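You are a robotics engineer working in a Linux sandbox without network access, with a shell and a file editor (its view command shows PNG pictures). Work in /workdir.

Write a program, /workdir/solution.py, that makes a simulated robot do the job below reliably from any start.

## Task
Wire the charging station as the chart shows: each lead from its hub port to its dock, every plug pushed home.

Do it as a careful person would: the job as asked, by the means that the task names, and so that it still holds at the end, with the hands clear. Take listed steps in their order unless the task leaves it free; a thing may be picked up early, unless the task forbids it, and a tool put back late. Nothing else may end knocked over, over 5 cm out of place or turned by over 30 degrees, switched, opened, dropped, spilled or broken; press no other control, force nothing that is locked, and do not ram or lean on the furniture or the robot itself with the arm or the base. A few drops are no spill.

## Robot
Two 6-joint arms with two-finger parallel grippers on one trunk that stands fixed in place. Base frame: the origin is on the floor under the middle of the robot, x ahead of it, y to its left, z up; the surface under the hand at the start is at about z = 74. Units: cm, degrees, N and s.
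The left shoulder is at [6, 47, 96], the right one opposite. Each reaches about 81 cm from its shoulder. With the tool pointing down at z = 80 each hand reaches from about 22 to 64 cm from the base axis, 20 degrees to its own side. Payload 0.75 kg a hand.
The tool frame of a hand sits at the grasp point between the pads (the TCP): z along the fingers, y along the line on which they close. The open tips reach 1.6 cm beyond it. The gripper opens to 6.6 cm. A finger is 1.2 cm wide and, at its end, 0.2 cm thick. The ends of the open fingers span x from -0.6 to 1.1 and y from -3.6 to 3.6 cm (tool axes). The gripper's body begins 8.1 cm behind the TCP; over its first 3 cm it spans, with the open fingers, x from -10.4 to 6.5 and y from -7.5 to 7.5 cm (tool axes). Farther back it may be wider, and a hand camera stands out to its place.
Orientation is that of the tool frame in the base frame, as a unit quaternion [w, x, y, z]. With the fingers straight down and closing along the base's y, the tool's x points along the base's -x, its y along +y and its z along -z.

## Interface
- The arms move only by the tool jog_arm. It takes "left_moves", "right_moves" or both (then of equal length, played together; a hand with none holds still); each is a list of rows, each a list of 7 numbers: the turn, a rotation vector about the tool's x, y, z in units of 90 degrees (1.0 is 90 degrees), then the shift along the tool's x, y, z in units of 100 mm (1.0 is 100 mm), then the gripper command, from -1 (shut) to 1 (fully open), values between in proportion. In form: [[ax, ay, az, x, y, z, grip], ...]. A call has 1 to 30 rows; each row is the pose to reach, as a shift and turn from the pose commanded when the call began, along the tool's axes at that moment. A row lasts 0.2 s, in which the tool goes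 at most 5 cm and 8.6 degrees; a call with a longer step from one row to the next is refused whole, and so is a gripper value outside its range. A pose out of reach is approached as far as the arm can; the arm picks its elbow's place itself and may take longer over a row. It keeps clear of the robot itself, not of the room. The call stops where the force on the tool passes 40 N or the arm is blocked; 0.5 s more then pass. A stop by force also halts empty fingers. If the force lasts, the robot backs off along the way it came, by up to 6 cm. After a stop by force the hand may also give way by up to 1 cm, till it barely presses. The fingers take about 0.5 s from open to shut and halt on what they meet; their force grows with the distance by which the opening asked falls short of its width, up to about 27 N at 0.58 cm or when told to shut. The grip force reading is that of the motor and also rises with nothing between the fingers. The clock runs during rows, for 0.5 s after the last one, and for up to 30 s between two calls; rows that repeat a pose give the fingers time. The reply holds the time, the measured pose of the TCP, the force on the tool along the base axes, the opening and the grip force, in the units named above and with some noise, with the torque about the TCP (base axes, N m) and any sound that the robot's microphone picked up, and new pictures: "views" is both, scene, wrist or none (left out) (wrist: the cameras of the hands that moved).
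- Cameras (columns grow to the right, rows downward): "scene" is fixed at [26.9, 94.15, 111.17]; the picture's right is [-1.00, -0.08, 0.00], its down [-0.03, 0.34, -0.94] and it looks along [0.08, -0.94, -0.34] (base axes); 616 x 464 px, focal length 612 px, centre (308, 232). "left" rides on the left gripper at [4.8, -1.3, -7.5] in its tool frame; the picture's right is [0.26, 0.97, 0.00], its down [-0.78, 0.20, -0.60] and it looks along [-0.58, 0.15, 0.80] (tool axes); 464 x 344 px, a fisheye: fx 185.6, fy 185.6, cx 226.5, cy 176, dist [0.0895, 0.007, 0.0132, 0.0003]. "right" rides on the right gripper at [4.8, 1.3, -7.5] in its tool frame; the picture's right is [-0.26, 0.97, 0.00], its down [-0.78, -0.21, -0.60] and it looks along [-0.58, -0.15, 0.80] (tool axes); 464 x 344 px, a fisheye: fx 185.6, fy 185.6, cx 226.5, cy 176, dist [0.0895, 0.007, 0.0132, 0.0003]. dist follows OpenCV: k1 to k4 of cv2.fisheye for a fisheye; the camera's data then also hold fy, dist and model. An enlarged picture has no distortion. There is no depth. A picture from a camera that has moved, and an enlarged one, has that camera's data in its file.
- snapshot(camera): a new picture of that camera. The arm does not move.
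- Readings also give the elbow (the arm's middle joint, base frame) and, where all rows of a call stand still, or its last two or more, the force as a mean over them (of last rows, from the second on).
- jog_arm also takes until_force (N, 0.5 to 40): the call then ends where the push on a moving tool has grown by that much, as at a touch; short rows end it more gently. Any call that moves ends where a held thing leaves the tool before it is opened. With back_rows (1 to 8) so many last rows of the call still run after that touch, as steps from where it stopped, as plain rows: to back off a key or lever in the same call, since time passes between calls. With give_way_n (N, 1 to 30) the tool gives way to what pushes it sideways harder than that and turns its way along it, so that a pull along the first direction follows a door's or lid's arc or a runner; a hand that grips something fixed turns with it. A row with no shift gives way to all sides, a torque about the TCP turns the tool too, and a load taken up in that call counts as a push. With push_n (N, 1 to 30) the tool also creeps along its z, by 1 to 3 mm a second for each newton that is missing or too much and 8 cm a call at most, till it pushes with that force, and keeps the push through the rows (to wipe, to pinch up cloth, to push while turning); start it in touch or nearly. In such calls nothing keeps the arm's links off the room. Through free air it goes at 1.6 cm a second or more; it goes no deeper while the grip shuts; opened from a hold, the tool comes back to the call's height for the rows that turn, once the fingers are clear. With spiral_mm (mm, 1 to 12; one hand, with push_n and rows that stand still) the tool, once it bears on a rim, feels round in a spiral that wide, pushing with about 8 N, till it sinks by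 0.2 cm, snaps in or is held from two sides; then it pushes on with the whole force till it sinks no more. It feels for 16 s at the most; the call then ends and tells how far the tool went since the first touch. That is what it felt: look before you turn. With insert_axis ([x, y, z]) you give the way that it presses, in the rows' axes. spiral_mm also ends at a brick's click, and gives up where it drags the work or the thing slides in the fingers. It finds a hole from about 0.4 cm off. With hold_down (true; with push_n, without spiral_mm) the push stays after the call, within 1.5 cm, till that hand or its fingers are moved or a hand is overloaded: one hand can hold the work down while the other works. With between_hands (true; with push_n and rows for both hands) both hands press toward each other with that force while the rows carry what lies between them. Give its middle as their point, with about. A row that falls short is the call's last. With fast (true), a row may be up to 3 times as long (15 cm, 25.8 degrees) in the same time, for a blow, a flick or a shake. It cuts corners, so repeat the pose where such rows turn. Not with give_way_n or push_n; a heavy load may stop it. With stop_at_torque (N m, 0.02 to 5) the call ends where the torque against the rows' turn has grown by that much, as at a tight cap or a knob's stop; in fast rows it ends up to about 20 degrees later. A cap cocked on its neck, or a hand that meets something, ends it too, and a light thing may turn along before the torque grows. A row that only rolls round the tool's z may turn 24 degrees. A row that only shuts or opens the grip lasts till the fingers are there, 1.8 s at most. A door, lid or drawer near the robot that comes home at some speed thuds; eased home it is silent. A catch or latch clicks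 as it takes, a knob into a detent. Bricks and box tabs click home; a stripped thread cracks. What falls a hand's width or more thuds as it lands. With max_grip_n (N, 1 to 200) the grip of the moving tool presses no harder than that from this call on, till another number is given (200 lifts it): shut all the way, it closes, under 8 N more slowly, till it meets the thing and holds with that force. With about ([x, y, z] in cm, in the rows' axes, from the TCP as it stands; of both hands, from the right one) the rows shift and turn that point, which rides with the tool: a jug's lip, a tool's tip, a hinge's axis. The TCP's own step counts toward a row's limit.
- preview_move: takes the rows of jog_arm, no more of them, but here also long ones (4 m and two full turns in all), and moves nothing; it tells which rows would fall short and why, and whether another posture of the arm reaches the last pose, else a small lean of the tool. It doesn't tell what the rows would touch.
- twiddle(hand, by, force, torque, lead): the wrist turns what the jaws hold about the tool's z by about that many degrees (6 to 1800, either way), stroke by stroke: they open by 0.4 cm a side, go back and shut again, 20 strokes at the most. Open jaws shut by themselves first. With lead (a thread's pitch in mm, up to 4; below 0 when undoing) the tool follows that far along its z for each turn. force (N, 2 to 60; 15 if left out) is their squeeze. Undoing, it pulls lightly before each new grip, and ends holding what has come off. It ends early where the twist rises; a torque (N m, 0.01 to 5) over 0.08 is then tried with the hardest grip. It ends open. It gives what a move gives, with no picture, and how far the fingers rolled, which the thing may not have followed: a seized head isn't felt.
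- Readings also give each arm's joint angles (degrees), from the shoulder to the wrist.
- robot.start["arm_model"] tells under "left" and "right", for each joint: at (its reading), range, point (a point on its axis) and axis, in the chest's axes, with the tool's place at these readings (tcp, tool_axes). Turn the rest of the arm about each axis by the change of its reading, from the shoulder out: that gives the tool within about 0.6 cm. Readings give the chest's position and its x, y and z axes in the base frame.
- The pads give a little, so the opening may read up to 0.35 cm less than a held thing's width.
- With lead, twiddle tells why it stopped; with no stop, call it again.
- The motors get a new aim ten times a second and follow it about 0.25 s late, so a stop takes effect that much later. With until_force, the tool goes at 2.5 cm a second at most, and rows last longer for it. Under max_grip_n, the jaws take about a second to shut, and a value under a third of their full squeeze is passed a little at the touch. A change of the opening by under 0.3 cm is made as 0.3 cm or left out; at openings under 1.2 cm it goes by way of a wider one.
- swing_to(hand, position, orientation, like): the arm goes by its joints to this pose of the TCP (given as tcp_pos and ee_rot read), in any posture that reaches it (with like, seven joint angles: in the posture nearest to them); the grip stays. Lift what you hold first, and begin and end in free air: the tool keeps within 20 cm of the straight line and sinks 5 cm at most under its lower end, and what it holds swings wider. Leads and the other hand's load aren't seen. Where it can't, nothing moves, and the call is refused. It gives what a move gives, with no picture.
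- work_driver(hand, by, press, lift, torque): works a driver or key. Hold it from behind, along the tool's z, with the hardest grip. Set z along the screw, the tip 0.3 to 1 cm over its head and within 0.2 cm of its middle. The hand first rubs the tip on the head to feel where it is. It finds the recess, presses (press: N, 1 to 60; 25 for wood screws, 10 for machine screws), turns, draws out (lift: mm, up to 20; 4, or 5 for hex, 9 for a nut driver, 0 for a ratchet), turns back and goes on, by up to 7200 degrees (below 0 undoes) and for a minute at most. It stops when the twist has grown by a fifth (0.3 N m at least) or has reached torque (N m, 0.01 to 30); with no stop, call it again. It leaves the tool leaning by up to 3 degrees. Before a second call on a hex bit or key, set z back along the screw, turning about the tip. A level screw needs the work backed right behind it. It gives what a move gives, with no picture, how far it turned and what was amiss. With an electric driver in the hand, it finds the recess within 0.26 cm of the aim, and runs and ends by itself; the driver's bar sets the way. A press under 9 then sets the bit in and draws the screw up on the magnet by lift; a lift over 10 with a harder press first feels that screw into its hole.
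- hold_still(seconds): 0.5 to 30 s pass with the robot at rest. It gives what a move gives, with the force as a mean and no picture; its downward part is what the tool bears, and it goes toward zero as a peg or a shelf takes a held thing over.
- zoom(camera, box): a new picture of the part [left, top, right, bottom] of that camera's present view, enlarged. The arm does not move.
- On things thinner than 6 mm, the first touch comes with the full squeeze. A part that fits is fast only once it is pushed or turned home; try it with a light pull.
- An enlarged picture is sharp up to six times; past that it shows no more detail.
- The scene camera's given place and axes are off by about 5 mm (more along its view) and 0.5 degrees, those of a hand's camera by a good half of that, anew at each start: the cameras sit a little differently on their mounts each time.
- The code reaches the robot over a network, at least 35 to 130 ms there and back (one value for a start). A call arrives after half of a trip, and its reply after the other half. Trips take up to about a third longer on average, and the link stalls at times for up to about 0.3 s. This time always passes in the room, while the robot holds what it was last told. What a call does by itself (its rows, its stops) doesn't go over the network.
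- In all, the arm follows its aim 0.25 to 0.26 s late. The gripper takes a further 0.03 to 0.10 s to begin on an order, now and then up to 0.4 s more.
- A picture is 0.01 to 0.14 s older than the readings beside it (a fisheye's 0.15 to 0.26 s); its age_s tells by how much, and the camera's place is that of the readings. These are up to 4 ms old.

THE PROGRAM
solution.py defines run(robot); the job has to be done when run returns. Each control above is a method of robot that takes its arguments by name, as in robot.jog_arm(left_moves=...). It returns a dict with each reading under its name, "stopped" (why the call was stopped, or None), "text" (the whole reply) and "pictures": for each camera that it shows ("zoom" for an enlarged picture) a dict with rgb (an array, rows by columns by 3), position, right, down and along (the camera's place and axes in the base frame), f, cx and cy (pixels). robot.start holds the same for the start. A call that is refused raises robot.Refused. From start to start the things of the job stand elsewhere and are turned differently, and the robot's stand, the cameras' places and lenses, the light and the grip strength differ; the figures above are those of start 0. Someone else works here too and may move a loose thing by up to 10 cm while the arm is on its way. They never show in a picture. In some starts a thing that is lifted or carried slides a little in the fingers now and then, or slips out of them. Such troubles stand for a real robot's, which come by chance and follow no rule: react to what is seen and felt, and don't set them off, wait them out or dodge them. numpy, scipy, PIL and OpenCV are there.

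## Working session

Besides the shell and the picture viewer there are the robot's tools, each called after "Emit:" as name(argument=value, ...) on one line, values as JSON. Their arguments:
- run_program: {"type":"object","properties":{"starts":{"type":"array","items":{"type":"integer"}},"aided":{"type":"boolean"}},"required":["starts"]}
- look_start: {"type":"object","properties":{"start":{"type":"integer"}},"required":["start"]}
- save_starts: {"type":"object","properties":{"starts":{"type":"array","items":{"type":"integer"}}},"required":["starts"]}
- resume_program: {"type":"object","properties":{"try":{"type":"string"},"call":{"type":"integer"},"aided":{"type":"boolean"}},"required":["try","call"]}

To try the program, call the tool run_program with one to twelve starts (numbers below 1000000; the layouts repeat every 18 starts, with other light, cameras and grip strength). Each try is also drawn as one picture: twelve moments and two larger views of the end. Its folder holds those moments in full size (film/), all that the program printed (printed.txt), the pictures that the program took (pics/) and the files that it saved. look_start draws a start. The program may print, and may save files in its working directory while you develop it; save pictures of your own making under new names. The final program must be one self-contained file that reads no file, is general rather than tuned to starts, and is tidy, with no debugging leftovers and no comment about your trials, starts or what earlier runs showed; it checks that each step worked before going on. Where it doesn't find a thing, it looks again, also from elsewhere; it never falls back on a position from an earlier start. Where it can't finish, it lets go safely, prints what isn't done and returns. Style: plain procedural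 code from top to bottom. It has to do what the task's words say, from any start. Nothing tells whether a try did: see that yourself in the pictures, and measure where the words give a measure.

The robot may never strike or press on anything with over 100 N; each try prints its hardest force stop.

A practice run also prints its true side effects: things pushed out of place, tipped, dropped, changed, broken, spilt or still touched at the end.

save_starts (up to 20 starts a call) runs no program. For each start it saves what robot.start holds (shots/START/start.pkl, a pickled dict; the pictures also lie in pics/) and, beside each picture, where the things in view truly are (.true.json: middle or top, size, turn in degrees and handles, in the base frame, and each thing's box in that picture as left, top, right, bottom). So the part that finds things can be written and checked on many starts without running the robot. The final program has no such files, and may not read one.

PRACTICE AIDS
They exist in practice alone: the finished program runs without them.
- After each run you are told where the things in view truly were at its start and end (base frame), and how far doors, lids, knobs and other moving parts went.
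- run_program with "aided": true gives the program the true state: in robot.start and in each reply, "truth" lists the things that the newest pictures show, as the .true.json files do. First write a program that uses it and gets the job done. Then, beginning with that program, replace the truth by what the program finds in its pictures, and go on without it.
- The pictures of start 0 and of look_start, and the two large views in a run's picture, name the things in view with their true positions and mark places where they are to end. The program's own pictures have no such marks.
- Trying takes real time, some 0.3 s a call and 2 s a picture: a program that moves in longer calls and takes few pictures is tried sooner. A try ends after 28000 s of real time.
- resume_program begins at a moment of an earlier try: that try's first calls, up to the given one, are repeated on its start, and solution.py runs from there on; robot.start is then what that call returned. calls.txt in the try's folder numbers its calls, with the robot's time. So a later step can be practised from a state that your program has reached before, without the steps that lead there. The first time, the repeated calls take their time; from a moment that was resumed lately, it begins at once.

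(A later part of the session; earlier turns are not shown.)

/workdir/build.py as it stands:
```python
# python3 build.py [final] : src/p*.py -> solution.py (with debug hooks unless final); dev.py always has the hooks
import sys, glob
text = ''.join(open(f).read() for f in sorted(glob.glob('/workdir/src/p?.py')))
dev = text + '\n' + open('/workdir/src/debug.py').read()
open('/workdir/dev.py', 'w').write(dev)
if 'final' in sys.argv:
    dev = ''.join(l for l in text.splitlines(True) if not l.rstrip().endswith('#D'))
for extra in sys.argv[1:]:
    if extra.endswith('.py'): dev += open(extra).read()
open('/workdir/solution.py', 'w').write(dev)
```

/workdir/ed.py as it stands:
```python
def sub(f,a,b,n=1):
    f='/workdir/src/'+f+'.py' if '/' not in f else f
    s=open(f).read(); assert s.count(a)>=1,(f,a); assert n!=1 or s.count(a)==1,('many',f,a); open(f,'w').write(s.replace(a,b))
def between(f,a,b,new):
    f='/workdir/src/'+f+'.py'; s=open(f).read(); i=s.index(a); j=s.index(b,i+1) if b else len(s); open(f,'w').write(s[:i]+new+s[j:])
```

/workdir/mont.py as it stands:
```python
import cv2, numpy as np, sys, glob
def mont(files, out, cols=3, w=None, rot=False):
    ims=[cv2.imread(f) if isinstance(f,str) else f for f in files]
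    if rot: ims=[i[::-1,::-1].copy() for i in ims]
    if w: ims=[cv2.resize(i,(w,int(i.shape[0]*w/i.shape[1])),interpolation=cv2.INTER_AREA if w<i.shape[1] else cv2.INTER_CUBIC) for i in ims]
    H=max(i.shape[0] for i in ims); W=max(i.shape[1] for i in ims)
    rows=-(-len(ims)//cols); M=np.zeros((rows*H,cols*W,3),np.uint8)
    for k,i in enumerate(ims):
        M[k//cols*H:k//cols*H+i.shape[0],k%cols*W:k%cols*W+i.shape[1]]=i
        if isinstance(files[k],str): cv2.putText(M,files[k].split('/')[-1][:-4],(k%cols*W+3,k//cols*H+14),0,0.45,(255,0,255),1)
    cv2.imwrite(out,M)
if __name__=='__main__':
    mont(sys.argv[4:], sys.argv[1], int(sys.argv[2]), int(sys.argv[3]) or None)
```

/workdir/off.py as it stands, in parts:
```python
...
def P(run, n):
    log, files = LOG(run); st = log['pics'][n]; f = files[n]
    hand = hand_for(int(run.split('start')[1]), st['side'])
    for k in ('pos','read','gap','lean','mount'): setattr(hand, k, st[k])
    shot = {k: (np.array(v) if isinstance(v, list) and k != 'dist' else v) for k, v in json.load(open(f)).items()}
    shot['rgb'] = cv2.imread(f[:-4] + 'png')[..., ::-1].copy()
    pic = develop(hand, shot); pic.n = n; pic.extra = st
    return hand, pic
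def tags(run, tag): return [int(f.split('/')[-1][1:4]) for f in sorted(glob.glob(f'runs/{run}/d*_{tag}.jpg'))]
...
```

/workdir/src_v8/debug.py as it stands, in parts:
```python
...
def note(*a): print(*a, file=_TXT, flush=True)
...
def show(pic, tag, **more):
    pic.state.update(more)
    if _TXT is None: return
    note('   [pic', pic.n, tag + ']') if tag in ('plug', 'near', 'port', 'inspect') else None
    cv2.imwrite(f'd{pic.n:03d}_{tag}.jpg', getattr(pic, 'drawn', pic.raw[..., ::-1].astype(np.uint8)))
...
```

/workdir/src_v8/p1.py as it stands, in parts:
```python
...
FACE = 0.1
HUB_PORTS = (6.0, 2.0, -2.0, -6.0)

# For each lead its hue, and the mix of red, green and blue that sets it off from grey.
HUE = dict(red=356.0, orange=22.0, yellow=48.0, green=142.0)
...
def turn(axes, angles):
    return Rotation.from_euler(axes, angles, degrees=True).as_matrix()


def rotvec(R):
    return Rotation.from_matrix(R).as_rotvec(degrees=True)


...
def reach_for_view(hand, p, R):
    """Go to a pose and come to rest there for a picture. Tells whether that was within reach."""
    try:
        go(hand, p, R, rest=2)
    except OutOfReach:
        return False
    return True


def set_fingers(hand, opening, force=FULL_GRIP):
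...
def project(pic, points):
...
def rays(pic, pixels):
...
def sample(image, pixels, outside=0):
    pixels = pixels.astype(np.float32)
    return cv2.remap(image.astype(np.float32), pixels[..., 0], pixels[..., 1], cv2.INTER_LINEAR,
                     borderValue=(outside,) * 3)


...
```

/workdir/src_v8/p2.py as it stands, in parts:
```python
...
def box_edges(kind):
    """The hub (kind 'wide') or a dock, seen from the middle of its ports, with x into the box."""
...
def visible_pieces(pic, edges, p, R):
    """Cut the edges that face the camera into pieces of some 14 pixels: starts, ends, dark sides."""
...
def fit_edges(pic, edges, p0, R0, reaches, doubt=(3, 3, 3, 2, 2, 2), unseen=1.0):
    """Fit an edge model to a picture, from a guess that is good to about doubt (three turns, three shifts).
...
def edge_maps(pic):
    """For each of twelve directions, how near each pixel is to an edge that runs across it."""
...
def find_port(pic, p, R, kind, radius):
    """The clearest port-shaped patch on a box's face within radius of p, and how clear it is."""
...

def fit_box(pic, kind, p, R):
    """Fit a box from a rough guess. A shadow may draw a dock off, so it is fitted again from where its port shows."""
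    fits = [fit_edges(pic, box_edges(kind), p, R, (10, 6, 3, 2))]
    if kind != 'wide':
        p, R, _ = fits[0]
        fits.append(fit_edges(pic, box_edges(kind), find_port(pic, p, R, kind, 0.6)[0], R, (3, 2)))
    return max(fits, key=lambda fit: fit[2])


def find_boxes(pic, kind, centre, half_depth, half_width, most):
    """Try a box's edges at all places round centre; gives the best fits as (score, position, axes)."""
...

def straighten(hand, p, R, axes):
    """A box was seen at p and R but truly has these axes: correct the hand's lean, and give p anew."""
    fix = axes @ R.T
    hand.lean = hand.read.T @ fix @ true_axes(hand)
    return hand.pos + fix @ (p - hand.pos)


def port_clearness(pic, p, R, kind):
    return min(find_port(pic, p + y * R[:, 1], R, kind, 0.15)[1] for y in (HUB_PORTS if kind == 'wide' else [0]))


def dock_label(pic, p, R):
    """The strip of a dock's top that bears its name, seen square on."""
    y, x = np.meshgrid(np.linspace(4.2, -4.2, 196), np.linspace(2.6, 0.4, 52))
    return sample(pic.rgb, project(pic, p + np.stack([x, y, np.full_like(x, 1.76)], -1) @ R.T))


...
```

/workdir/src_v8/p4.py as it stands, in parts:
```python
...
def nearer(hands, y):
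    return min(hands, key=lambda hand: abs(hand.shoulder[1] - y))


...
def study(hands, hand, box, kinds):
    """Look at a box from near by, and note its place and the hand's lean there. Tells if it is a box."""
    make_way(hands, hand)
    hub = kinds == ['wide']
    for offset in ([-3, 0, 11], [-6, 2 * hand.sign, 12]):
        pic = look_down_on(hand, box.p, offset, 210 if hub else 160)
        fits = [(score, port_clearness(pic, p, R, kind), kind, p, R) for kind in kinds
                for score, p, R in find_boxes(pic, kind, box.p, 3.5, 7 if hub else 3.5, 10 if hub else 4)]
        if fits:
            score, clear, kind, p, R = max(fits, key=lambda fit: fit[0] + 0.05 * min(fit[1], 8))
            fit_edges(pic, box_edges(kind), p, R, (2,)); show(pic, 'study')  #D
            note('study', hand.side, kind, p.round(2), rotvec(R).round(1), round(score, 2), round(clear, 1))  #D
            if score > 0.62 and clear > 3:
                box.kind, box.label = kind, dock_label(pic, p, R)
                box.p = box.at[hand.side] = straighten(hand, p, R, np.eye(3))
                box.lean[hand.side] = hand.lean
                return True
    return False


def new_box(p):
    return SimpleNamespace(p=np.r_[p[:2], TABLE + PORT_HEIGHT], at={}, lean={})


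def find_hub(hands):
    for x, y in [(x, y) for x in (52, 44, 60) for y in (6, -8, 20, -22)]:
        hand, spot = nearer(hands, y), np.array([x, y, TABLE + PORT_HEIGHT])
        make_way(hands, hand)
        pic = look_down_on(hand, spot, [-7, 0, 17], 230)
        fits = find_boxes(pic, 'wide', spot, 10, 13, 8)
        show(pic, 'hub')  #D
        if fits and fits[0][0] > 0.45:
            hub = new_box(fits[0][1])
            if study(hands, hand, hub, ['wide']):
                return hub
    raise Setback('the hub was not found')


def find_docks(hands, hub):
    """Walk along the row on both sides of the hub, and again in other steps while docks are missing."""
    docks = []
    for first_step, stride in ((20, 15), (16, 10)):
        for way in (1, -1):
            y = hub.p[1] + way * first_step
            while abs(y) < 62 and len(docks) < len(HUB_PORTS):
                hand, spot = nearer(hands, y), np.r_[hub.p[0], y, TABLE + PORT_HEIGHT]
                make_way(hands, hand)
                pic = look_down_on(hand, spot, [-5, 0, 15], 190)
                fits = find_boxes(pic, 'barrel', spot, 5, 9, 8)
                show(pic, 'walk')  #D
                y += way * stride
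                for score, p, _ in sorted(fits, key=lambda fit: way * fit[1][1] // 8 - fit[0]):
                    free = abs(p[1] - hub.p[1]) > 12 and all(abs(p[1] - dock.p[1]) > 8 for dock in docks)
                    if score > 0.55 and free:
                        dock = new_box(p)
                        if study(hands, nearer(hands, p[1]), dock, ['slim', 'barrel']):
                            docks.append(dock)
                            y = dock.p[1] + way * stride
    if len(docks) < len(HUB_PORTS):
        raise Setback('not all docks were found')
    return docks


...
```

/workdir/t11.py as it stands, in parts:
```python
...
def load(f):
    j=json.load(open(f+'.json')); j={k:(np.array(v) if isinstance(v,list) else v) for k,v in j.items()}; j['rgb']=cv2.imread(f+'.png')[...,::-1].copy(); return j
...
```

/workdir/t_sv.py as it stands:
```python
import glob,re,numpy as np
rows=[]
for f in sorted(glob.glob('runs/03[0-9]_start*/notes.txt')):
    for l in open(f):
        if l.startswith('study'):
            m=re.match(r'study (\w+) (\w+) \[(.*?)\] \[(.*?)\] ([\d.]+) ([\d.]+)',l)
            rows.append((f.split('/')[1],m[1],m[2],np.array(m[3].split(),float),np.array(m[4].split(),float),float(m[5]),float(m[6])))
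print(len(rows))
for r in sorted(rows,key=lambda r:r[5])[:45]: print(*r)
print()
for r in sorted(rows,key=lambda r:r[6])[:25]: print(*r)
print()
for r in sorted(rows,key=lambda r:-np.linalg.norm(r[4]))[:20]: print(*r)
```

```bash
cd /workdir && cat >> t_sv.py <<'E'
print()
for r in sorted(rows,key=lambda r:r[5]):
    if r[5]>0.58 and r[5]<0.84 and r[0]>'034': print(*r)
E
python3 t_sv.py | tail -50; ls runs/036_start104/d0[0-1]*; grep -n study runs/034_start32/notes.txt; cat mm2.py
```

```text
036_start104 right slim [ 51.04 -16.64  76.12] [10.8 -5.6  4.7] 0.49 2.1
035_start53 left slim [49.08 24.8  76.69] [-4.6  8.1  6.2] 0.79 0.6
033_start4 left barrel [48.63 37.82 74.56] [ 4.1 -6.1  8.4] 0.46 1.2
033_start4 right barrel [ 49.86 -61.64  75.32] [-0.9 -7.5 -7.5] 0.46 0.9
035_start53 left barrel [52.   22.86 75.13] [-1.3  0.3 10.4] 0.62 1.8
035_start21 left barrel [54.76 13.41 76.95] [ 4.  -4.1 -8.4] 0.94 9.8
033_start3 left barrel [54.82 13.42 76.94] [ 3.8 -4.  -8.4] 0.96 11.5
030_start3 left barrel [54.78 13.36 77.01] [ 3.6 -3.8 -8.5] 0.83 11.7
033_start3 left wide [53.51 -6.7  77.01] [ 4.3 -4.2 -7.7] 0.93 15.9
035_start21 left wide [53.54 -6.61 76.91] [ 4.7 -4.3 -7.4] 0.93 14.9
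036_start111 left barrel [54.71 13.42 76.9 ] [ 3.6 -3.8 -8.2] 0.95 10.9
036_start109 left barrel [52.41 22.59 75.7 ] [1.4 0.  9.6] 0.42 2.3
030_start3 left wide [53.72 -6.48 77.02] [ 4.3 -4.3 -7.5] 0.92 15.7
034_start32 right barrel [ 51.57 -16.74  75.91] [8.6 0.2 3.7] 0.35 4.0
036_start111 left wide [53.95 -6.65 77.27] [ 4.1 -4.4 -7. ] 0.99 13.0
033_start3 left wide [55.23 -2.4  76.48] [ 3.6 -0.9 -8.1] 0.69 1.0
035_start25 left slim [48.77 68.69 75.42] [ 4.2 -7.4  1.7] 0.5 2.4
035_start21 left wide [54.3  -5.98 76.43] [ 5.1 -0.1 -6.7] 0.66 2.3

035_start40 right slim [ 49.43 -27.58  76.71] [ 0.1 -1.  -0.2] 0.59 0.2
036_start102 right slim [ 54.11 -29.13  76.83] [-1.8  0.9 -0.4] 0.59 8.8
035_start53 left wide [49.37  5.53 75.71] [-3.1 -0.8  6.7] 0.6 10.9
034_start19 left slim [49.44 25.12 75.94] [-0.2  1.1  0.8] 0.61 1.5
035_start53 left barrel [52.   22.86 75.13] [-1.3  0.3 10.4] 0.62 1.8
036_start104 right barrel [ 51.68 -16.35  75.84] [12.6 -5.1  8. ] 0.64 4.3
036_start102 right slim [ 54.19 -29.07  76.75] [-0.8  1.1  0.1] 0.65 8.9
035_start21 left wide [54.3  -5.98 76.43] [ 5.1 -0.1 -6.7] 0.66 2.3
034_start24 right slim [ 49.25 -29.32  76.65] [0.1 0.8 0.5] 0.69 9.1
034_start31 right slim [ 44.61 -25.74  76.22] [ 0.2  0.4 -0.5] 0.7 10.0
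036_start102 right wide [54.06  6.93 77.2 ] [ 0.6 -0.4  2.9] 0.71 10.0
034_start32 left barrel [49.51 34.42 76.59] [ 0.4 -1.3  0.1] 0.72 2.0
034_start35 right slim [ 49.35 -29.64  76.31] [0.3 1.1 0.3] 0.72 12.9
034_start18 right wide [50.54  4.54 76.87] [ 0.2  0.6 -3.7] 0.73 9.9
034_start32 right slim [ 49.07 -19.62  76.12] [ 1.1  1.  -0.7] 0.73 1.4
034_start32 right slim [ 49.05 -19.65  76.14] [ 1.2  1.1 -0.7] 0.73 1.4
036_start101 right slim [ 49.4  -29.89  76.1 ] [2.1 0.4 0.5] 0.73 13.8
036_start108 right wide [50.42  4.57 76.99] [ 0.2  0.9 -3.5] 0.73 13.4
035_start53 left slim [49.29 24.71 76.12] [-3.7  1.   7.1] 0.75 2.1
036_start108 right slim [ 49.56 -29.61  76.27] [0.3 1.7 0.3] 0.76 13.2
035_start25 right slim [ 49.38 -39.47  76.36] [0.9 0.2 0.1] 0.78 8.6
035_start37 right slim [ 49.39 -29.35  76.56] [-0.2 -0.2 -0. ] 0.78 10.1
034_start32 left slim [50.77 34.32 74.97] [-0.3  1.4 -0.4] 0.79 1.8
035_start21 left slim [54.14 29.11 76.66] [3.8 1.9 0.1] 0.79 11.0
035_start53 left slim [49.08 24.8  76.69] [-4.6  8.1  6.2] 0.79 0.6
035_start25 right barrel [ 49.32 -24.57  76.18] [ 0.9  0.2 -4. ] 0.8 3.4
034_start18 right slim [ 50.41 -29.39  76.38] [-0.2 -0.7  0.7] 0.81 10.6
034_start33 right slim [ 49.46 -29.67  76.34] [ 1.4 -0.5  0.6] 0.82 10.4
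036_start102 right barrel [ 54.81 -13.06  76.87] [-0.3 -4.2  2.3] 0.82 3.5
034_start24 left slim [49.49 39.55 76.39] [-0.1 -0.2 -0.1] 0.83 10.3
034_start24 right barrel [ 49.61 -14.    76.56] [-0.2 -1.1  0.8] 0.83 3.7
runs/036_start104/d002_hub.jpg
runs/036_start104/d003_study.jpg
runs/036_start104/d004_study.jpg
runs/036_start104/d005_walk.jpg
runs/036_start104/d006_study.jpg
runs/036_start104/d007_walk.jpg
runs/036_start104/d008_study.jpg
runs/036_start104/d009_walk.jpg
runs/036_start104/d010_walk.jpg
runs/036_start104/d011_study.jpg
runs/036_start104/d012_study.jpg
runs/036_start104/d013_walk.jpg
runs/036_start104/d014_study.jpg
runs/036_start104/d015_chart.jpg
runs/036_start104/d016_leads.jpg
runs/036_start104/d017_leads.jpg
runs/036_start104/d018_leads.jpg
runs/036_start104/d019_leads.jpg
3:study left wide [49.09 -0.61 76.51] [-1.5 -0.2 -0.5] 1.0 11.6
4:study right wide [49.16 -0.16 76.01] [0.9 1.1 0.1] 0.98 11.0
5:study left barrel [49.11 18.99 76.51] [-1.7 -0.  -0.3] 0.97 11.7
6:study left barrel [49.51 34.42 76.59] [ 0.4 -1.3  0.1] 0.72 2.0
7:study left slim [50.77 34.32 74.97] [-0.3  1.4 -0.4] 0.79 1.8
8:study left slim [49.59 34.49 76.57] [ 0.4 -1.3  0.1] 0.97 12.4
9:study right barrel [ 51.57 -16.74  75.91] [8.6 0.2 3.7] 0.35 4.0
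10:study right slim [ 49.07 -19.62  76.12] [ 1.1  1.  -0.7] 0.73 1.4
11:study right barrel [ 51.49 -16.68  75.87] [ 2.3 -1.3 -4.7] 0.5 5.9
12:study right slim [ 49.05 -19.65  76.14] [ 1.2  1.1 -0.7] 0.73 1.4
13:study right barrel [ 49.08 -19.7   76.19] [ 1.3  1.1 -0.8] 0.98 4.3
14:study right slim [ 49.58 -34.47  76.45] [ 0.7 -1.3  0.1] 0.86 10.7
import sys,glob,cv2,numpy as np
from mont import mont
a=sys.argv; cols=int(a[1]); w=int(a[2]); ims=[]
for n in a[3:]:
    if 'start' in n: run=n; continue
    for f in sorted(glob.glob(f'runs/{run}/d{int(n):03d}_*.jpg')):
        r=cv2.imread(f); im=np.zeros((464,464,3),np.uint8); im[:r.shape[0],:r.shape[1]]=r
        cv2.putText(im,f.split('start')[1][:-4],(4,456),0,.7,(255,0,255),2); ims.append(im)
mont(ims,'v/a.png',cols,w)
```

```bash
cd /workdir && ls runs/034_start32/d0[0-2]* | head -24 && python3 mm2.py 4 400 036_start104 9 10 11 12 034_start32 8 9 10 11 12 13 14 15
```

```text
runs/034_start32/d002_hub.jpg
runs/034_start32/d003_study.jpg
runs/034_start32/d004_study.jpg
runs/034_start32/d005_walk.jpg
runs/034_start32/d006_study.jpg
runs/034_start32/d007_walk.jpg
runs/034_start32/d008_study.jpg
runs/034_start32/d009_study.jpg
runs/034_start32/d010_study.jpg
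runs/034_start32/d011_walk.jpg
runs/034_start32/d012_walk.jpg
runs/034_start32/d013_study.jpg
runs/034_start32/d014_study.jpg
runs/034_start32/d015_study.jpg
runs/034_start32/d016_study.jpg
runs/034_start32/d017_study.jpg
runs/034_start32/d018_walk.jpg
runs/034_start32/d019_study.jpg
runs/034_start32/d020_chart.jpg
runs/034_start32/d021_leads.jpg
runs/034_start32/d022_leads.jpg
runs/034_start32/d023_leads.jpg
runs/034_start32/d024_leads.jpg
runs/034_start32/d025_plug.jpg
```

View /workdir/v/a.png

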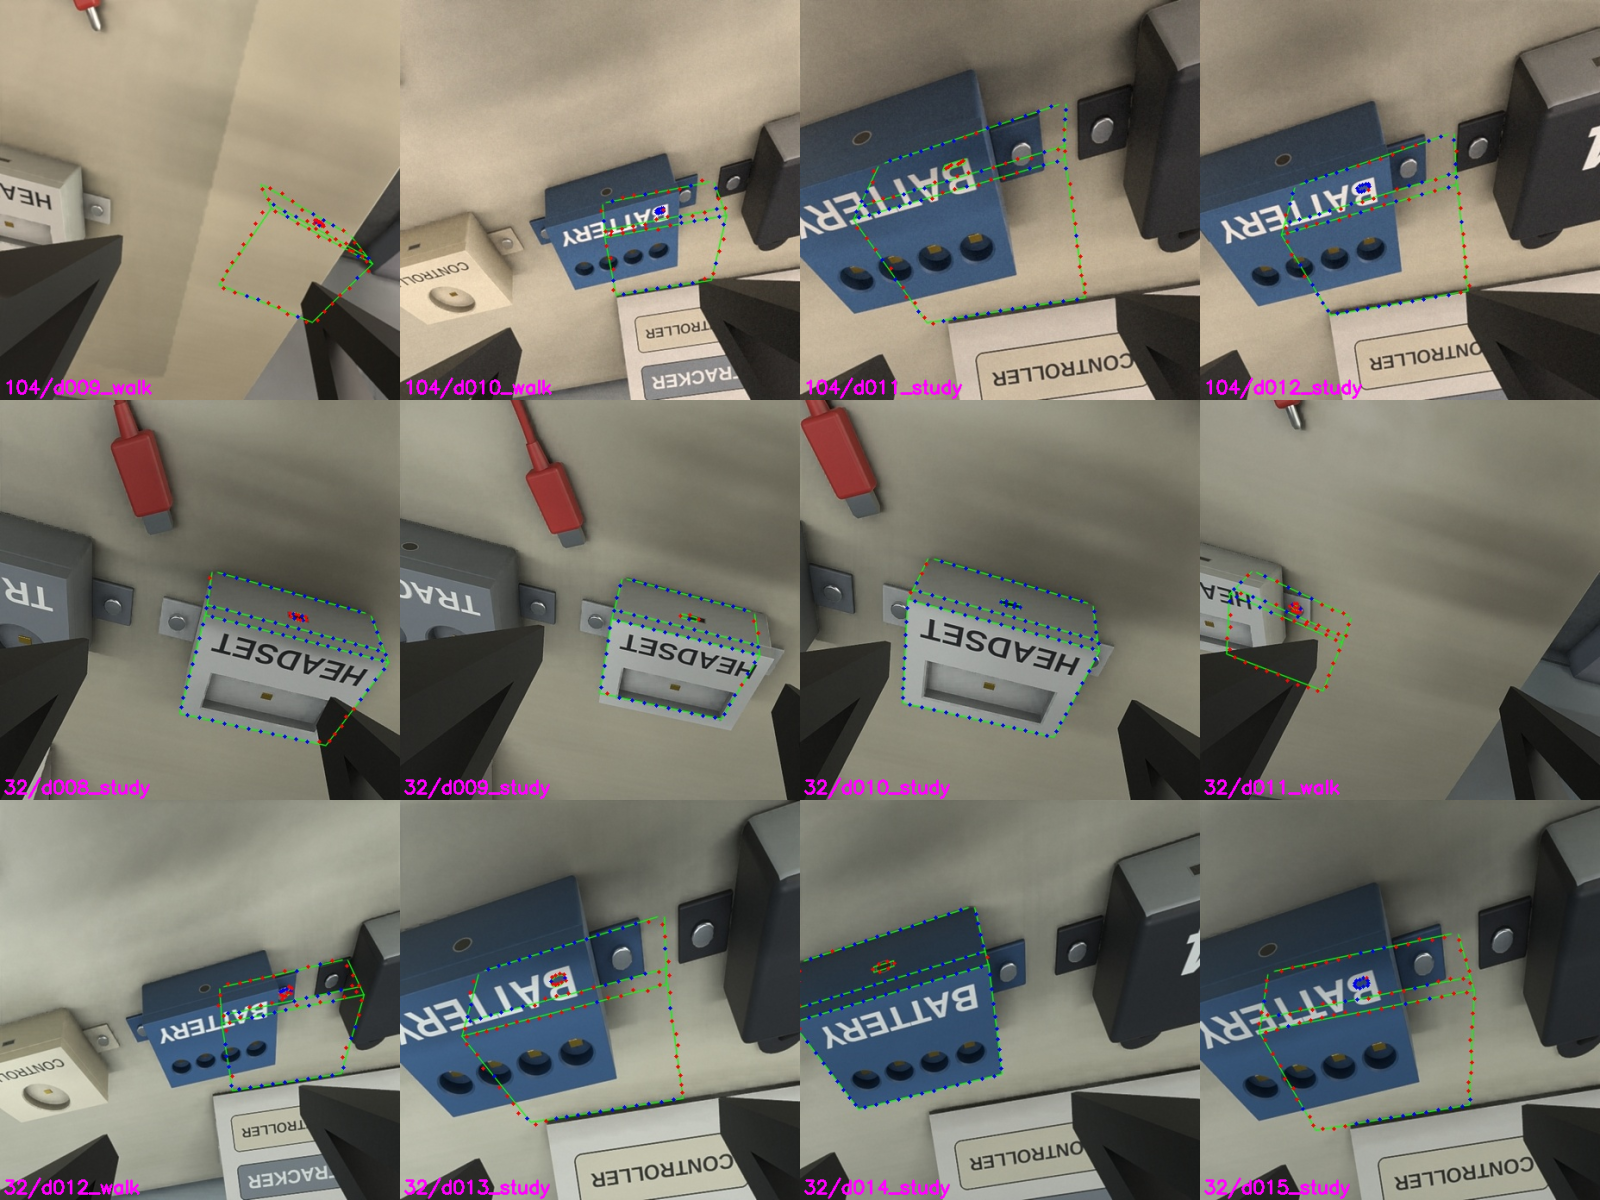

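```bash
cd /workdir && nproc && cat > t_pl.py <<'E'
from off import *
import multiprocessing as mp, pickle
cv2.setNumThreads(1)
HUB={0:(49.5,5),1:(49.5,5),2:(49.5,5),3:(54.5,-5),4:(49.5,5),5:(49.5,10),6:(49.5,5),7:(49.5,-5),8:(49.5,5),9:(49.5,5),10:(54.5,5),11:(49.5,5),12:(54.5,5),13:(44.5,10),14:(49.5,0),15:(49.5,5),16:(54.5,5),17:(49.5,5)}
def truth(run):
    x,y=HUB[int(run.split('start')[1])%18]
    return [(np.array([x,y+d,76.4]),k) for d,k in ((0,'wide'),(35,'slim'),(20,'barrel'),(-20,'barrel'),(-35,'slim'))]
def centre_of(pic):
    r=rays(pic,pic.centre*0+232); return pic.at+r*(76.4-pic.at[2])/r[2]-[1.5,0,0]
def job(a):
    run,n,tag=a
    try: hand,pic=P(run,n)
    except Exception as e: return []
    c=centre_of(pic); out=[]
    T=truth(run); near=min(T,key=lambda t:np.linalg.norm(t[0]-c))
    if near[1]=='wide' and tag=='study': kinds,args=['wide'],(3.5,7,10)
    elif tag=='hub': kinds,args=['wide'],(10,13,8)
    elif tag=='walk': kinds,args=['barrel'],(5,9,8)
    else: kinds,args=['slim','barrel'],(3.5,3.5,4)
    lean=hand.lean
    for kind in kinds:
        for score,p,R in find_boxes(pic,kind,c,*args):
            hand.lean=lean; q=straighten(hand,p,R,np.eye(3))
            t=min(T,key=lambda t:np.linalg.norm(t[0]-q))
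            out.append(dict(run=run,n=n,tag=tag,kind=kind,score=score,p=p,R=R,q=q,lean=rotvec(hand.lean),err=q-t[0],tkind=t[1],clear=port_clearness(pic,p,R,kind)))
    return out
if __name__=='__main__':
    runs=sorted(f.split('/')[1] for f in glob.glob('runs/03[4-6]_start*'))
    J=[(r,n,t) for r in runs for t in ('hub','walk','study') for n in tags(r,t)]
    print(len(J))
    with mp.Pool(8) as p: res=sum(p.map(job,J,4),[])
    pickle.dump(res,open('fits.pkl','wb')); print(len(res))
E
python3 build.py && export OMP_NUM_THREADS=1 OPENBLAS_NUM_THREADS=1 && time python3 t_pl.py
```

```text
2
467
3830
real	7m26.697s
user	14m15.136s
sys	0m17.903s
```

```bash
cd /workdir && cat > t_pl2.py <<'E'
from off import *
import pickle, collections
res=pickle.load(open('fits.pkl','rb'))
def plain(pic,p,R,kind):
    w=8.4 if kind=='wide' else 4.1
    y=np.linspace(-w,w,25)
    front=np.array([(0.08,a,z) for a in y for z in (-1.9,-1.3,-0.7,0.6)])
    x=np.linspace(0.8,6.0,10)
    h=1.57 if kind=='wide' else 1.76
    top=np.array([(a,s*(w+0.1),h) for a in x for s in (-1,1)]+[(6.15,a,h) for a in y])
    out=[]
    for pts in (front,top):
        px=project(pic,p+pts@R.T)[None]
        seen=sample(pic.hidden,px,1)[0]==0
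        c=sample(cv2.GaussianBlur(pic.raw,(0,0),1),px)[0][seen]
        if len(c)<8: out.append(np.nan); continue
        m=np.median(c,0)
        out.append(np.mean(np.linalg.norm(c-m,axis=1)<12+0.12*np.linalg.norm(m)))
    return out
by=collections.defaultdict(list)
for r in res: by[r['run'],r['n']].append(r)
for (run,n),rs in by.items():
    hand,pic=P(run,n)
    for r in rs: r['plain']=plain(pic,r['p'],r['R'],r['kind'])
pickle.dump(res,open('fits2.pkl','wb'))
E
time python3 t_pl2.py; cat > t_pl3.py <<'E'
import pickle,numpy as np,collections
np.set_printoptions(suppress=True,linewidth=200,precision=2)
res=pickle.load(open('fits2.pkl','rb'))
for tag in ('hub','walk','study'):
    rs=[r for r in res if r['tag']==tag and r['score']>0.5]
    good=[r for r in rs if np.abs(r['err'][:2]).max()<1.3 and abs(r['err'][2])<1.2 and (r['kind']=='wide')==(r['tkind']=='wide')]
    bad=[r for r in rs if np.abs(r['err']).max()>2]
    print(tag,len(good),len(bad))
    for name,g in (('good',good),('bad',bad)):
        if g:
            a=np.array([[r['score'],*r['plain']] for r in g])
            print(name); print(np.nanpercentile(a,[0,2,5,10,25,50,75,90,95,100],axis=0).T)
    for r in sorted(bad,key=lambda r:-r['score']-np.nansum(r['plain']))[:8]: print('  bad',r['run'],r['n'],r['kind'],round(r['score'],2),np.array(r['plain']),r['err'],r['lean'],round(r['clear'],1))
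    for r in sorted([g for g in good if g['score']>.8],key=lambda r:np.nansum(r['plain']))[:6]: print('  good',r['run'],r['n'],r['kind'],round(r['score'],2),np.array(r['plain']),r['err'],r['lean'],round(r['clear'],1))
E
python3 t_pl3.py
```

```text
hub 104 169
good
[[0.65 0.85 0.85 0.86 0.9  0.97 0.99 1.   1.   1.  ]
 [0.92 0.92 0.94 0.95 1.   1.   1.   1.   1.   1.  ]
 [0.93 0.94 0.98 1.   1.   1.   1.   1.   1.   1.  ]]
bad
[[0.5  0.52 0.54 0.55 0.6  0.65 0.69 0.72 0.74 0.79]
 [0.6  0.63 0.67 0.7  0.76 0.81 0.87 0.94 0.95 0.98]
 [0.13 0.19 0.34 0.59 0.64 0.69 0.71 0.73 0.73 0.86]]
  bad 034_start18 2 wide 0.79 [0.94 0.67] [-0.16  4.71 -0.37] [-1.64 -1.81  4.79] 0.2
  bad 034_start18 2 wide 0.78 [0.94 0.67] [-0.17  4.76 -0.36] [-1.8  -1.81  4.79] 0.3
  bad 036_start103 2 wide 0.71 [0.94 0.73] [0.17 4.32 0.14] [ 0.26 -0.74 -1.23] 0.0
  bad 034_start31 2 wide 0.69 [0.95 0.72] [0.18 4.42 0.16] [ 0.35 -0.59 -1.34] 0.0
  bad 035_start49 2 wide 0.69 [0.96 0.71] [0.24 4.31 0.09] [ 0.9  -0.5  -1.06] 0.0
  bad 034_start31 2 wide 0.68 [0.95 0.72] [0.19 4.38 0.15] [ 0.49 -0.6  -1.36] 0.0
  bad 035_start49 2 wide 0.69 [0.95 0.71] [0.22 4.39 0.12] [ 0.61 -0.49 -1.02] 0.0
  bad 035_start51 2 wide 0.77 [0.91 0.67] [ 0.51 -3.3  -0.17] [ 2.05  0.44 -1.93] 0.2
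  good 034_start31 2 wide 0.99 [0.95 0.93] [0.19 0.4  0.16] [ 0.39 -0.59 -1.34] 6.3
  good 034_start31 2 wide 0.99 [0.95 0.93] [0.19 0.4  0.16] [ 0.39 -0.59 -1.34] 6.3
  good 034_start31 2 wide 0.99 [0.95 0.93] [0.19 0.4  0.16] [ 0.39 -0.59 -1.34] 6.3
  good 036_start106 2 wide 0.86 [0.92 1.  ] [-0.01 -0.08 -0.06] [-0.71 -0.79 -2.05] 6.0
  good 036_start106 2 wide 0.86 [0.92 1.  ] [-0.01 -0.08 -0.06] [-0.71 -0.79 -2.05] 6.0
  good 036_start106 2 wide 0.86 [0.92 1.  ] [-0.01 -0.08 -0.06] [-0.7  -0.79 -2.05] 6.0
walk 437 170
good
[[0.52 0.56 0.61 0.65 0.69 0.77 0.93 0.99 1.   1.  ]
 [0.68 0.92 0.94 0.98 1.   1.   1.   1.   1.   1.  ]
 [0.6  0.91 0.91 0.91 0.93 1.   1.   1.   1.   1.  ]]
bad
[[0.5  0.5  0.5  0.51 0.52 0.54 0.59 0.68 0.73 0.88]
 [0.15 0.27 0.32 0.47 0.55 0.74 0.85 0.94 0.99 1.  ]
 [0.13 0.16 0.29 0.44 0.54 0.68 0.84 0.91 0.97 1.  ]]
  bad 035_start30 10 barrel 0.88 [1. 1.] [-0.38  2.02  0.27] [0.3  3.93 1.78] 3.3
  bad 036_start102 10 barrel 0.79 [1. 1.] [-0.4   2.06  0.19] [0.38 4.36 1.9 ] 3.3
  bad 036_start102 10 barrel 0.76 [1. 1.] [-0.41  2.03  0.19] [0.49 4.38 1.87] 3.3
  bad 034_start18 10 barrel 0.69 [0.99 1.  ] [ 2.23 -0.01  1.16] [-2.42 -5.49 -1.98] 0.5
  bad 034_start18 10 barrel 0.68 [0.99 1.  ] [ 2.23 -0.02  1.16] [-2.38 -5.49 -1.97] 0.5
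  bad 035_start53 14 barrel 0.55 [0.99 1.  ] [-4.78 21.48  1.41] [-9.78  5.31  5.74] 0.6
  bad 035_start53 14 barrel 0.5 [1. 1.] [-5.68 22.07 -0.63] [-8.61 10.51  3.13] 0.2
  bad 036_start109 14 barrel 0.52 [0.92 0.91] [ 0.68 -1.59 -2.56] [ 2.88  4.82 -3.37] 0.6
  good 035_start44 7 barrel 0.83 [0.93 1.  ] [-0.19 -0.45 -0.13] [0.64 0.34 0.57] 2.1
  good 035_start44 7 barrel 0.83 [0.93 1.  ] [-0.19 -0.45 -0.13] [0.65 0.34 0.57] 2.1
  good 035_start44 7 barrel 0.83 [0.93 1.  ] [-0.19 -0.45 -0.13] [0.65 0.34 0.57] 2.1
  good 036_start110 5 barrel 0.99 [0.97 1.  ] [-0.12 -0.84  0.11] [-0.91  2.01 -1.76] 7.5
  good 036_start110 5 barrel 0.99 [0.97 1.  ] [-0.12 -0.84  0.11] [-0.91  2.01 -1.76] 7.5
  good 036_start110 5 barrel 0.99 [0.97 1.  ] [-0.12 -0.83  0.11] [-0.96  2.01 -1.78] 7.5
study 1002 374
good
[[0.5  0.54 0.57 0.63 0.7  0.82 0.96 0.99 0.99 1.  ]
 [0.3  0.89 0.94 0.96 1.   1.   1.   1.   1.   1.  ]
 [0.14 0.6  0.71 0.91 0.93 1.   1.   1.   1.   1.  ]]
bad
[[0.5  0.5  0.51 0.52 0.56 0.62 0.7  0.74 0.75 0.8 ]
 [0.05 0.56 0.64 0.68 0.75 0.84 0.91 0.95 0.97 1.  ]
 [0.   0.08 0.11 0.16 0.51 0.67 0.73 0.8  0.84 0.98]]
  bad 035_start44 4 wide 0.6 [1.   0.98] [ 2.61 -0.09 -0.45] [-0.1  -1.22  2.75] 1.2
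  bad 034_start26 4 wide 0.54 [1.   0.98] [ 2.46 -0.08 -0.4 ] [-1.23 -1.11  2.68] 1.0
  bad 036_start108 4 wide 0.72 [1.   0.78] [ 2.5   0.57 -0.31] [-8.26 -1.23 -3.38] 0.4
  bad 036_start103 3 wide 0.8 [0.93 0.73] [0.14 4.48 0.16] [-0.72 -0.18 -1.43] 0.4
  bad 036_start103 3 wide 0.8 [0.93 0.73] [0.14 4.48 0.16] [-0.72 -0.18 -1.43] 0.4
  bad 035_start44 11 barrel 0.56 [0.99 0.89] [ 2.05 -0.02 -0.43] [-0.61 -1.27  4.01] 0.3
  bad 034_start18 3 wide 0.79 [0.9  0.73] [-0.09  4.5  -0.36] [-0.24 -1.6   5.14] 0.3
  bad 034_start26 11 slim 0.53 [0.98 0.91] [ 2.04  1.34 -0.51] [-3.   -0.61  3.53] 1.1
  good 036_start107 8 slim 0.82 [0.96 0.38] [ 1.28 -0.27 -1.01] [-1.69 -4.63  7.61] 2.5
  good 034_start22 4 wide 0.85 [1.  0.4] [-0.94  0.07 -0.32] [-0.72 -1.1  -4.99] 3.7
  good 036_start112 4 wide 0.84 [1.   0.44] [-0.91 -0.   -0.38] [-0.18 -1.74 -4.97] 4.6
  good 034_start34 4 wide 0.81 [0.94 0.69] [ 0.88 -0.48 -0.09] [ 2.87 -1.88 -0.93] 2.4
  good 035_start23 7 slim 0.94 [0.92 0.87] [ 0.02 -0.53 -0.01] [-0.27 -0.13 -2.51] 10.9
  good 035_start23 7 slim 0.94 [0.92 0.87] [ 0.02 -0.53 -0.01] [-0.27 -0.13 -2.51] 10.9
real	0m40.635s
user	0m40.344s
sys	0m0.660s
```

```bash
cd /workdir && cat ed.py && cat > e1.py <<'E'
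from ed import *
between('p2', 'def fit_box(pic, kind, p, R):', 'def straighten(', '''def plainness(pic, kind, places, R):
    """For a box at each of these places, the share of its front and of the rim of its top that is of one colour."""
    half, height = (8.4, 1.57) if kind == 'wide' else (4.1, 1.76)
    across = np.linspace(-half, half, 25)
    front = list(product([FACE], across, (-1.9, -1.3, -0.7, 0.6)))
    rim = [*product(np.linspace(0.8, 6, 10), (-half, half), [height]), *product([6.15], across, [height])]
    smooth, share = cv2.GaussianBlur(pic.raw, (0, 0), 1), 1.0
    for points in (front, rim):
        pixels = project(pic, places[:, None] + np.array(points) @ R.T)
        colours, seen = sample(smooth, pixels), sample(pic.hidden, pixels, 1) == 0
        usual = np.ma.median(np.ma.array(colours, mask=np.dstack([~seen] * 3)), axis=1, keepdims=True).filled(0)
        alike = np.linalg.norm(colours - usual, axis=2) < 12 + 0.12 * np.linalg.norm(usual, axis=2)
        share = share * ((alike & seen).sum(1) + 1) / (seen.sum(1) + 1)
    return share


def fit_box(pic, kind, p, R):
    """Fit a box from a rough guess. A shadow may draw a dock off, so it is fitted again from where its port shows."""
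    poses = [fit_edges(pic, box_edges(kind), p, R, (10, 6, 3, 2))]
    if kind != 'wide':
        p, R, _ = poses[0]
        poses.append(fit_edges(pic, box_edges(kind), find_port(pic, p, R, kind, 0.6)[0], R, (3, 2)))
    fits = [SimpleNamespace(kind=kind, p=p, R=R, score=found * plainness(pic, kind, p[None], R)[0]) for p, R, found in poses]
    return max(fits, key=lambda fit: fit.score)


def find_boxes(pic, kinds, centre, half_depth, half_width, most):
    """Try the edges of these kinds of box at all places round centre. Gives the best fits, best first."""
    maps = edge_maps(pic)
    places = centre + np.stack(np.meshgrid(np.arange(-half_depth, half_depth, 0.3), np.arange(-half_width, half_width, 0.3),
                                           [-1.0, 0.0, 1.0]), -1).reshape(-1, 3)
    guesses = []
    for kind, heading in product(kinds, (-10, -5, 0, 5, 10)):
        R = turn('z', heading)
        a, b, dark = visible_pieces(pic, box_edges(kind), centre, R)
        run = project(pic, centre + b @ R.T) - project(pic, centre + a @ R.T)
        way = np.round(np.arctan2(run[:, 1], run[:, 0]) * 12 / np.pi + 6).astype(int) % 12
        pixels = np.round(project(pic, places[:, None] + (a + b) / 2 @ R.T)).astype(int)
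        inside = pixels.clip(0, np.array(maps.shape[:0:-1]) - 1)
        hits = maps[way, inside[..., 1], inside[..., 0]] * (inside == pixels).all(2)
        scores = np.average(hits, axis=1, weights=1 + 3 * np.abs(dark))
        best = np.argsort(-scores)[:600]
        guesses += [(score, p, R) for score, p in zip(scores[best] * plainness(pic, kind, places[best], R) ** 0.5, places[best])]
    seeds = []
    for _, p, R in sorted(guesses, key=lambda guess: -guess[0]):
        near = [np.linalg.norm(p - q) for q, _ in seeds]
        if len(seeds) < most and min(near, default=9) > 0.7 and sum(d < 3 for d in near) < 3:
            seeds.append((p, R))
    fits = [fit_box(pic, kind, p, R) for p, R in seeds for kind in kinds]
    return sorted((fit for fit in fits if fit.R[2, 2] > 0.97 and abs(fit.p[2] - centre[2]) < 3), key=lambda fit: -fit.score)


''')
sub('p2','''def port_clearness(pic, p, R, kind):
    return min(find_port(pic, p + y * R[:, 1], R, kind, 0.15)[1] for y in (HUB_PORTS if kind == 'wide' else [0]))
''','''def port_clearness(pic, box):
    across = HUB_PORTS if box.kind == 'wide' else [0]
    return min(find_port(pic, box.p + y * box.R[:, 1], box.R, box.kind, 0.15)[1] for y in across)
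''')
between('p4','        fits = [(score, port_clearness','    return False\n\n\ndef new_box','''        fits = find_boxes(pic, kinds, box.p, 3.5, 7 if hub else 3.5, 10 if hub else 5)
        if fits:
            fit = max(fits, key=lambda fit: fit.score + 0.05 * min(port_clearness(pic, fit), 8))
            fit_edges(pic, box_edges(fit.kind), fit.p, fit.R, (2,)); show(pic, 'study')  #D
            note('study', hand.side, fit.kind, fit.p.round(2), rotvec(fit.R).round(1), round(fit.score, 2), round(port_clearness(pic, fit), 1))  #D
            if fit.score > 0.6 and port_clearness(pic, fit) > 3:
                box.kind, box.label = fit.kind, dock_label(pic, fit.p, fit.R)
                box.p = box.at[hand.side] = straighten(hand, fit.p, fit.R, np.eye(3))
                box.lean[hand.side] = hand.lean
                return True
''')
sub('p4',"find_boxes(pic, 'wide', spot, 10, 13, 8)","find_boxes(pic, ['wide'], spot, 10, 13, 8)")
sub('p4',"if fits and fits[0][0] > 0.45:\n            hub = new_box(fits[0][1])","if fits and fits[0].score > 0.4:\n            hub = new_box(fits[0].p)")
between('p4',"                fits = find_boxes(pic, 'barrel'","    if len(docks) < len(HUB_PORTS):\n        raise",'''                fits = find_boxes(pic, DOCK_KINDS, spot, 5, 9, 7)
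                show(pic, 'walk')  #D
                y += way * stride
                for fit in sorted(fits, key=lambda fit: way * fit.p[1] // 8 - fit.score):
                    free = abs(fit.p[1] - hub.p[1]) > 12 and all(abs(fit.p[1] - dock.p[1]) > 8 for dock in docks)
                    if fit.score > 0.5 and free:
                        dock = new_box(fit.p)
                        if study(hands, nearer(hands, fit.p[1]), dock, DOCK_KINDS):
                            docks.append(dock)
                            y = dock.p[1] + way * stride
''')
sub('p1',"HUB_PORTS = (6.0, 2.0, -2.0, -6.0)\n","HUB_PORTS = (6.0, 2.0, -2.0, -6.0)\nDOCK_KINDS = ['slim', 'barrel']\n")
E
python3 e1.py && python3 build.py && cat > t_pl4.py <<'E'
from t_pl import *
def job(a):
    run,n,tag=a
    hand,pic=P(run,n)
    c=centre_of(pic); out=[]
    T=truth(run); near=min(T,key=lambda t:np.linalg.norm(t[0]-c))
    if near[1]=='wide' and tag=='study': kinds,args=['wide'],(3.5,7,10)
    elif tag=='hub': kinds,args=['wide'],(10,13,8)
    elif tag=='walk': kinds,args=DOCK_KINDS,(5,9,7)
    else: kinds,args=DOCK_KINDS,(3.5,3.5,5)
    lean=hand.lean; t0=time.process_time()
    fits=find_boxes(pic,kinds,c,*args); dt=time.process_time()-t0
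    for f in fits:
        hand.lean=lean; q=straighten(hand,f.p,f.R,np.eye(3))
        t=min(T,key=lambda t:np.linalg.norm(t[0]-q))
        out.append(dict(run=run,n=n,tag=tag,kind=f.kind,score=f.score,p=f.p,R=f.R,q=q,lean=rotvec(hand.lean),err=q-t[0],tkind=t[1],clear=port_clearness(pic,f),dt=dt,off=c-near[0]))
    return out
if __name__=='__main__':
    runs=sorted(f.split('/')[1] for f in glob.glob('runs/03[4-6]_start*'))
    J=[(r,n,t) for r in runs for t in ('hub','walk','study') for n in tags(r,t)]
    with mp.Pool(2) as p: res=sum(p.map(job,J,4),[])
    pickle.dump(res,open('fits3.pkl','wb')); print(len(res))
E
export OMP_NUM_THREADS=1 OPENBLAS_NUM_THREADS=1; time python3 t_pl4.py
```

```text
def sub(f,a,b,n=1):
    f='/workdir/src/'+f+'.py' if '/' not in f else f
    s=open(f).read(); assert s.count(a)>=1,(f,a); assert n!=1 or s.count(a)==1,('many',f,a); open(f,'w').write(s.replace(a,b))
def between(f,a,b,new):
    f='/workdir/src/'+f+'.py'; s=open(f).read(); i=s.index(a); j=s.index(b,i+1) if b else len(s); open(f,'w').write(s[:i]+new+s[j:])
5271
real	8m29.707s
user	16m29.313s
sys	0m12.604s
```

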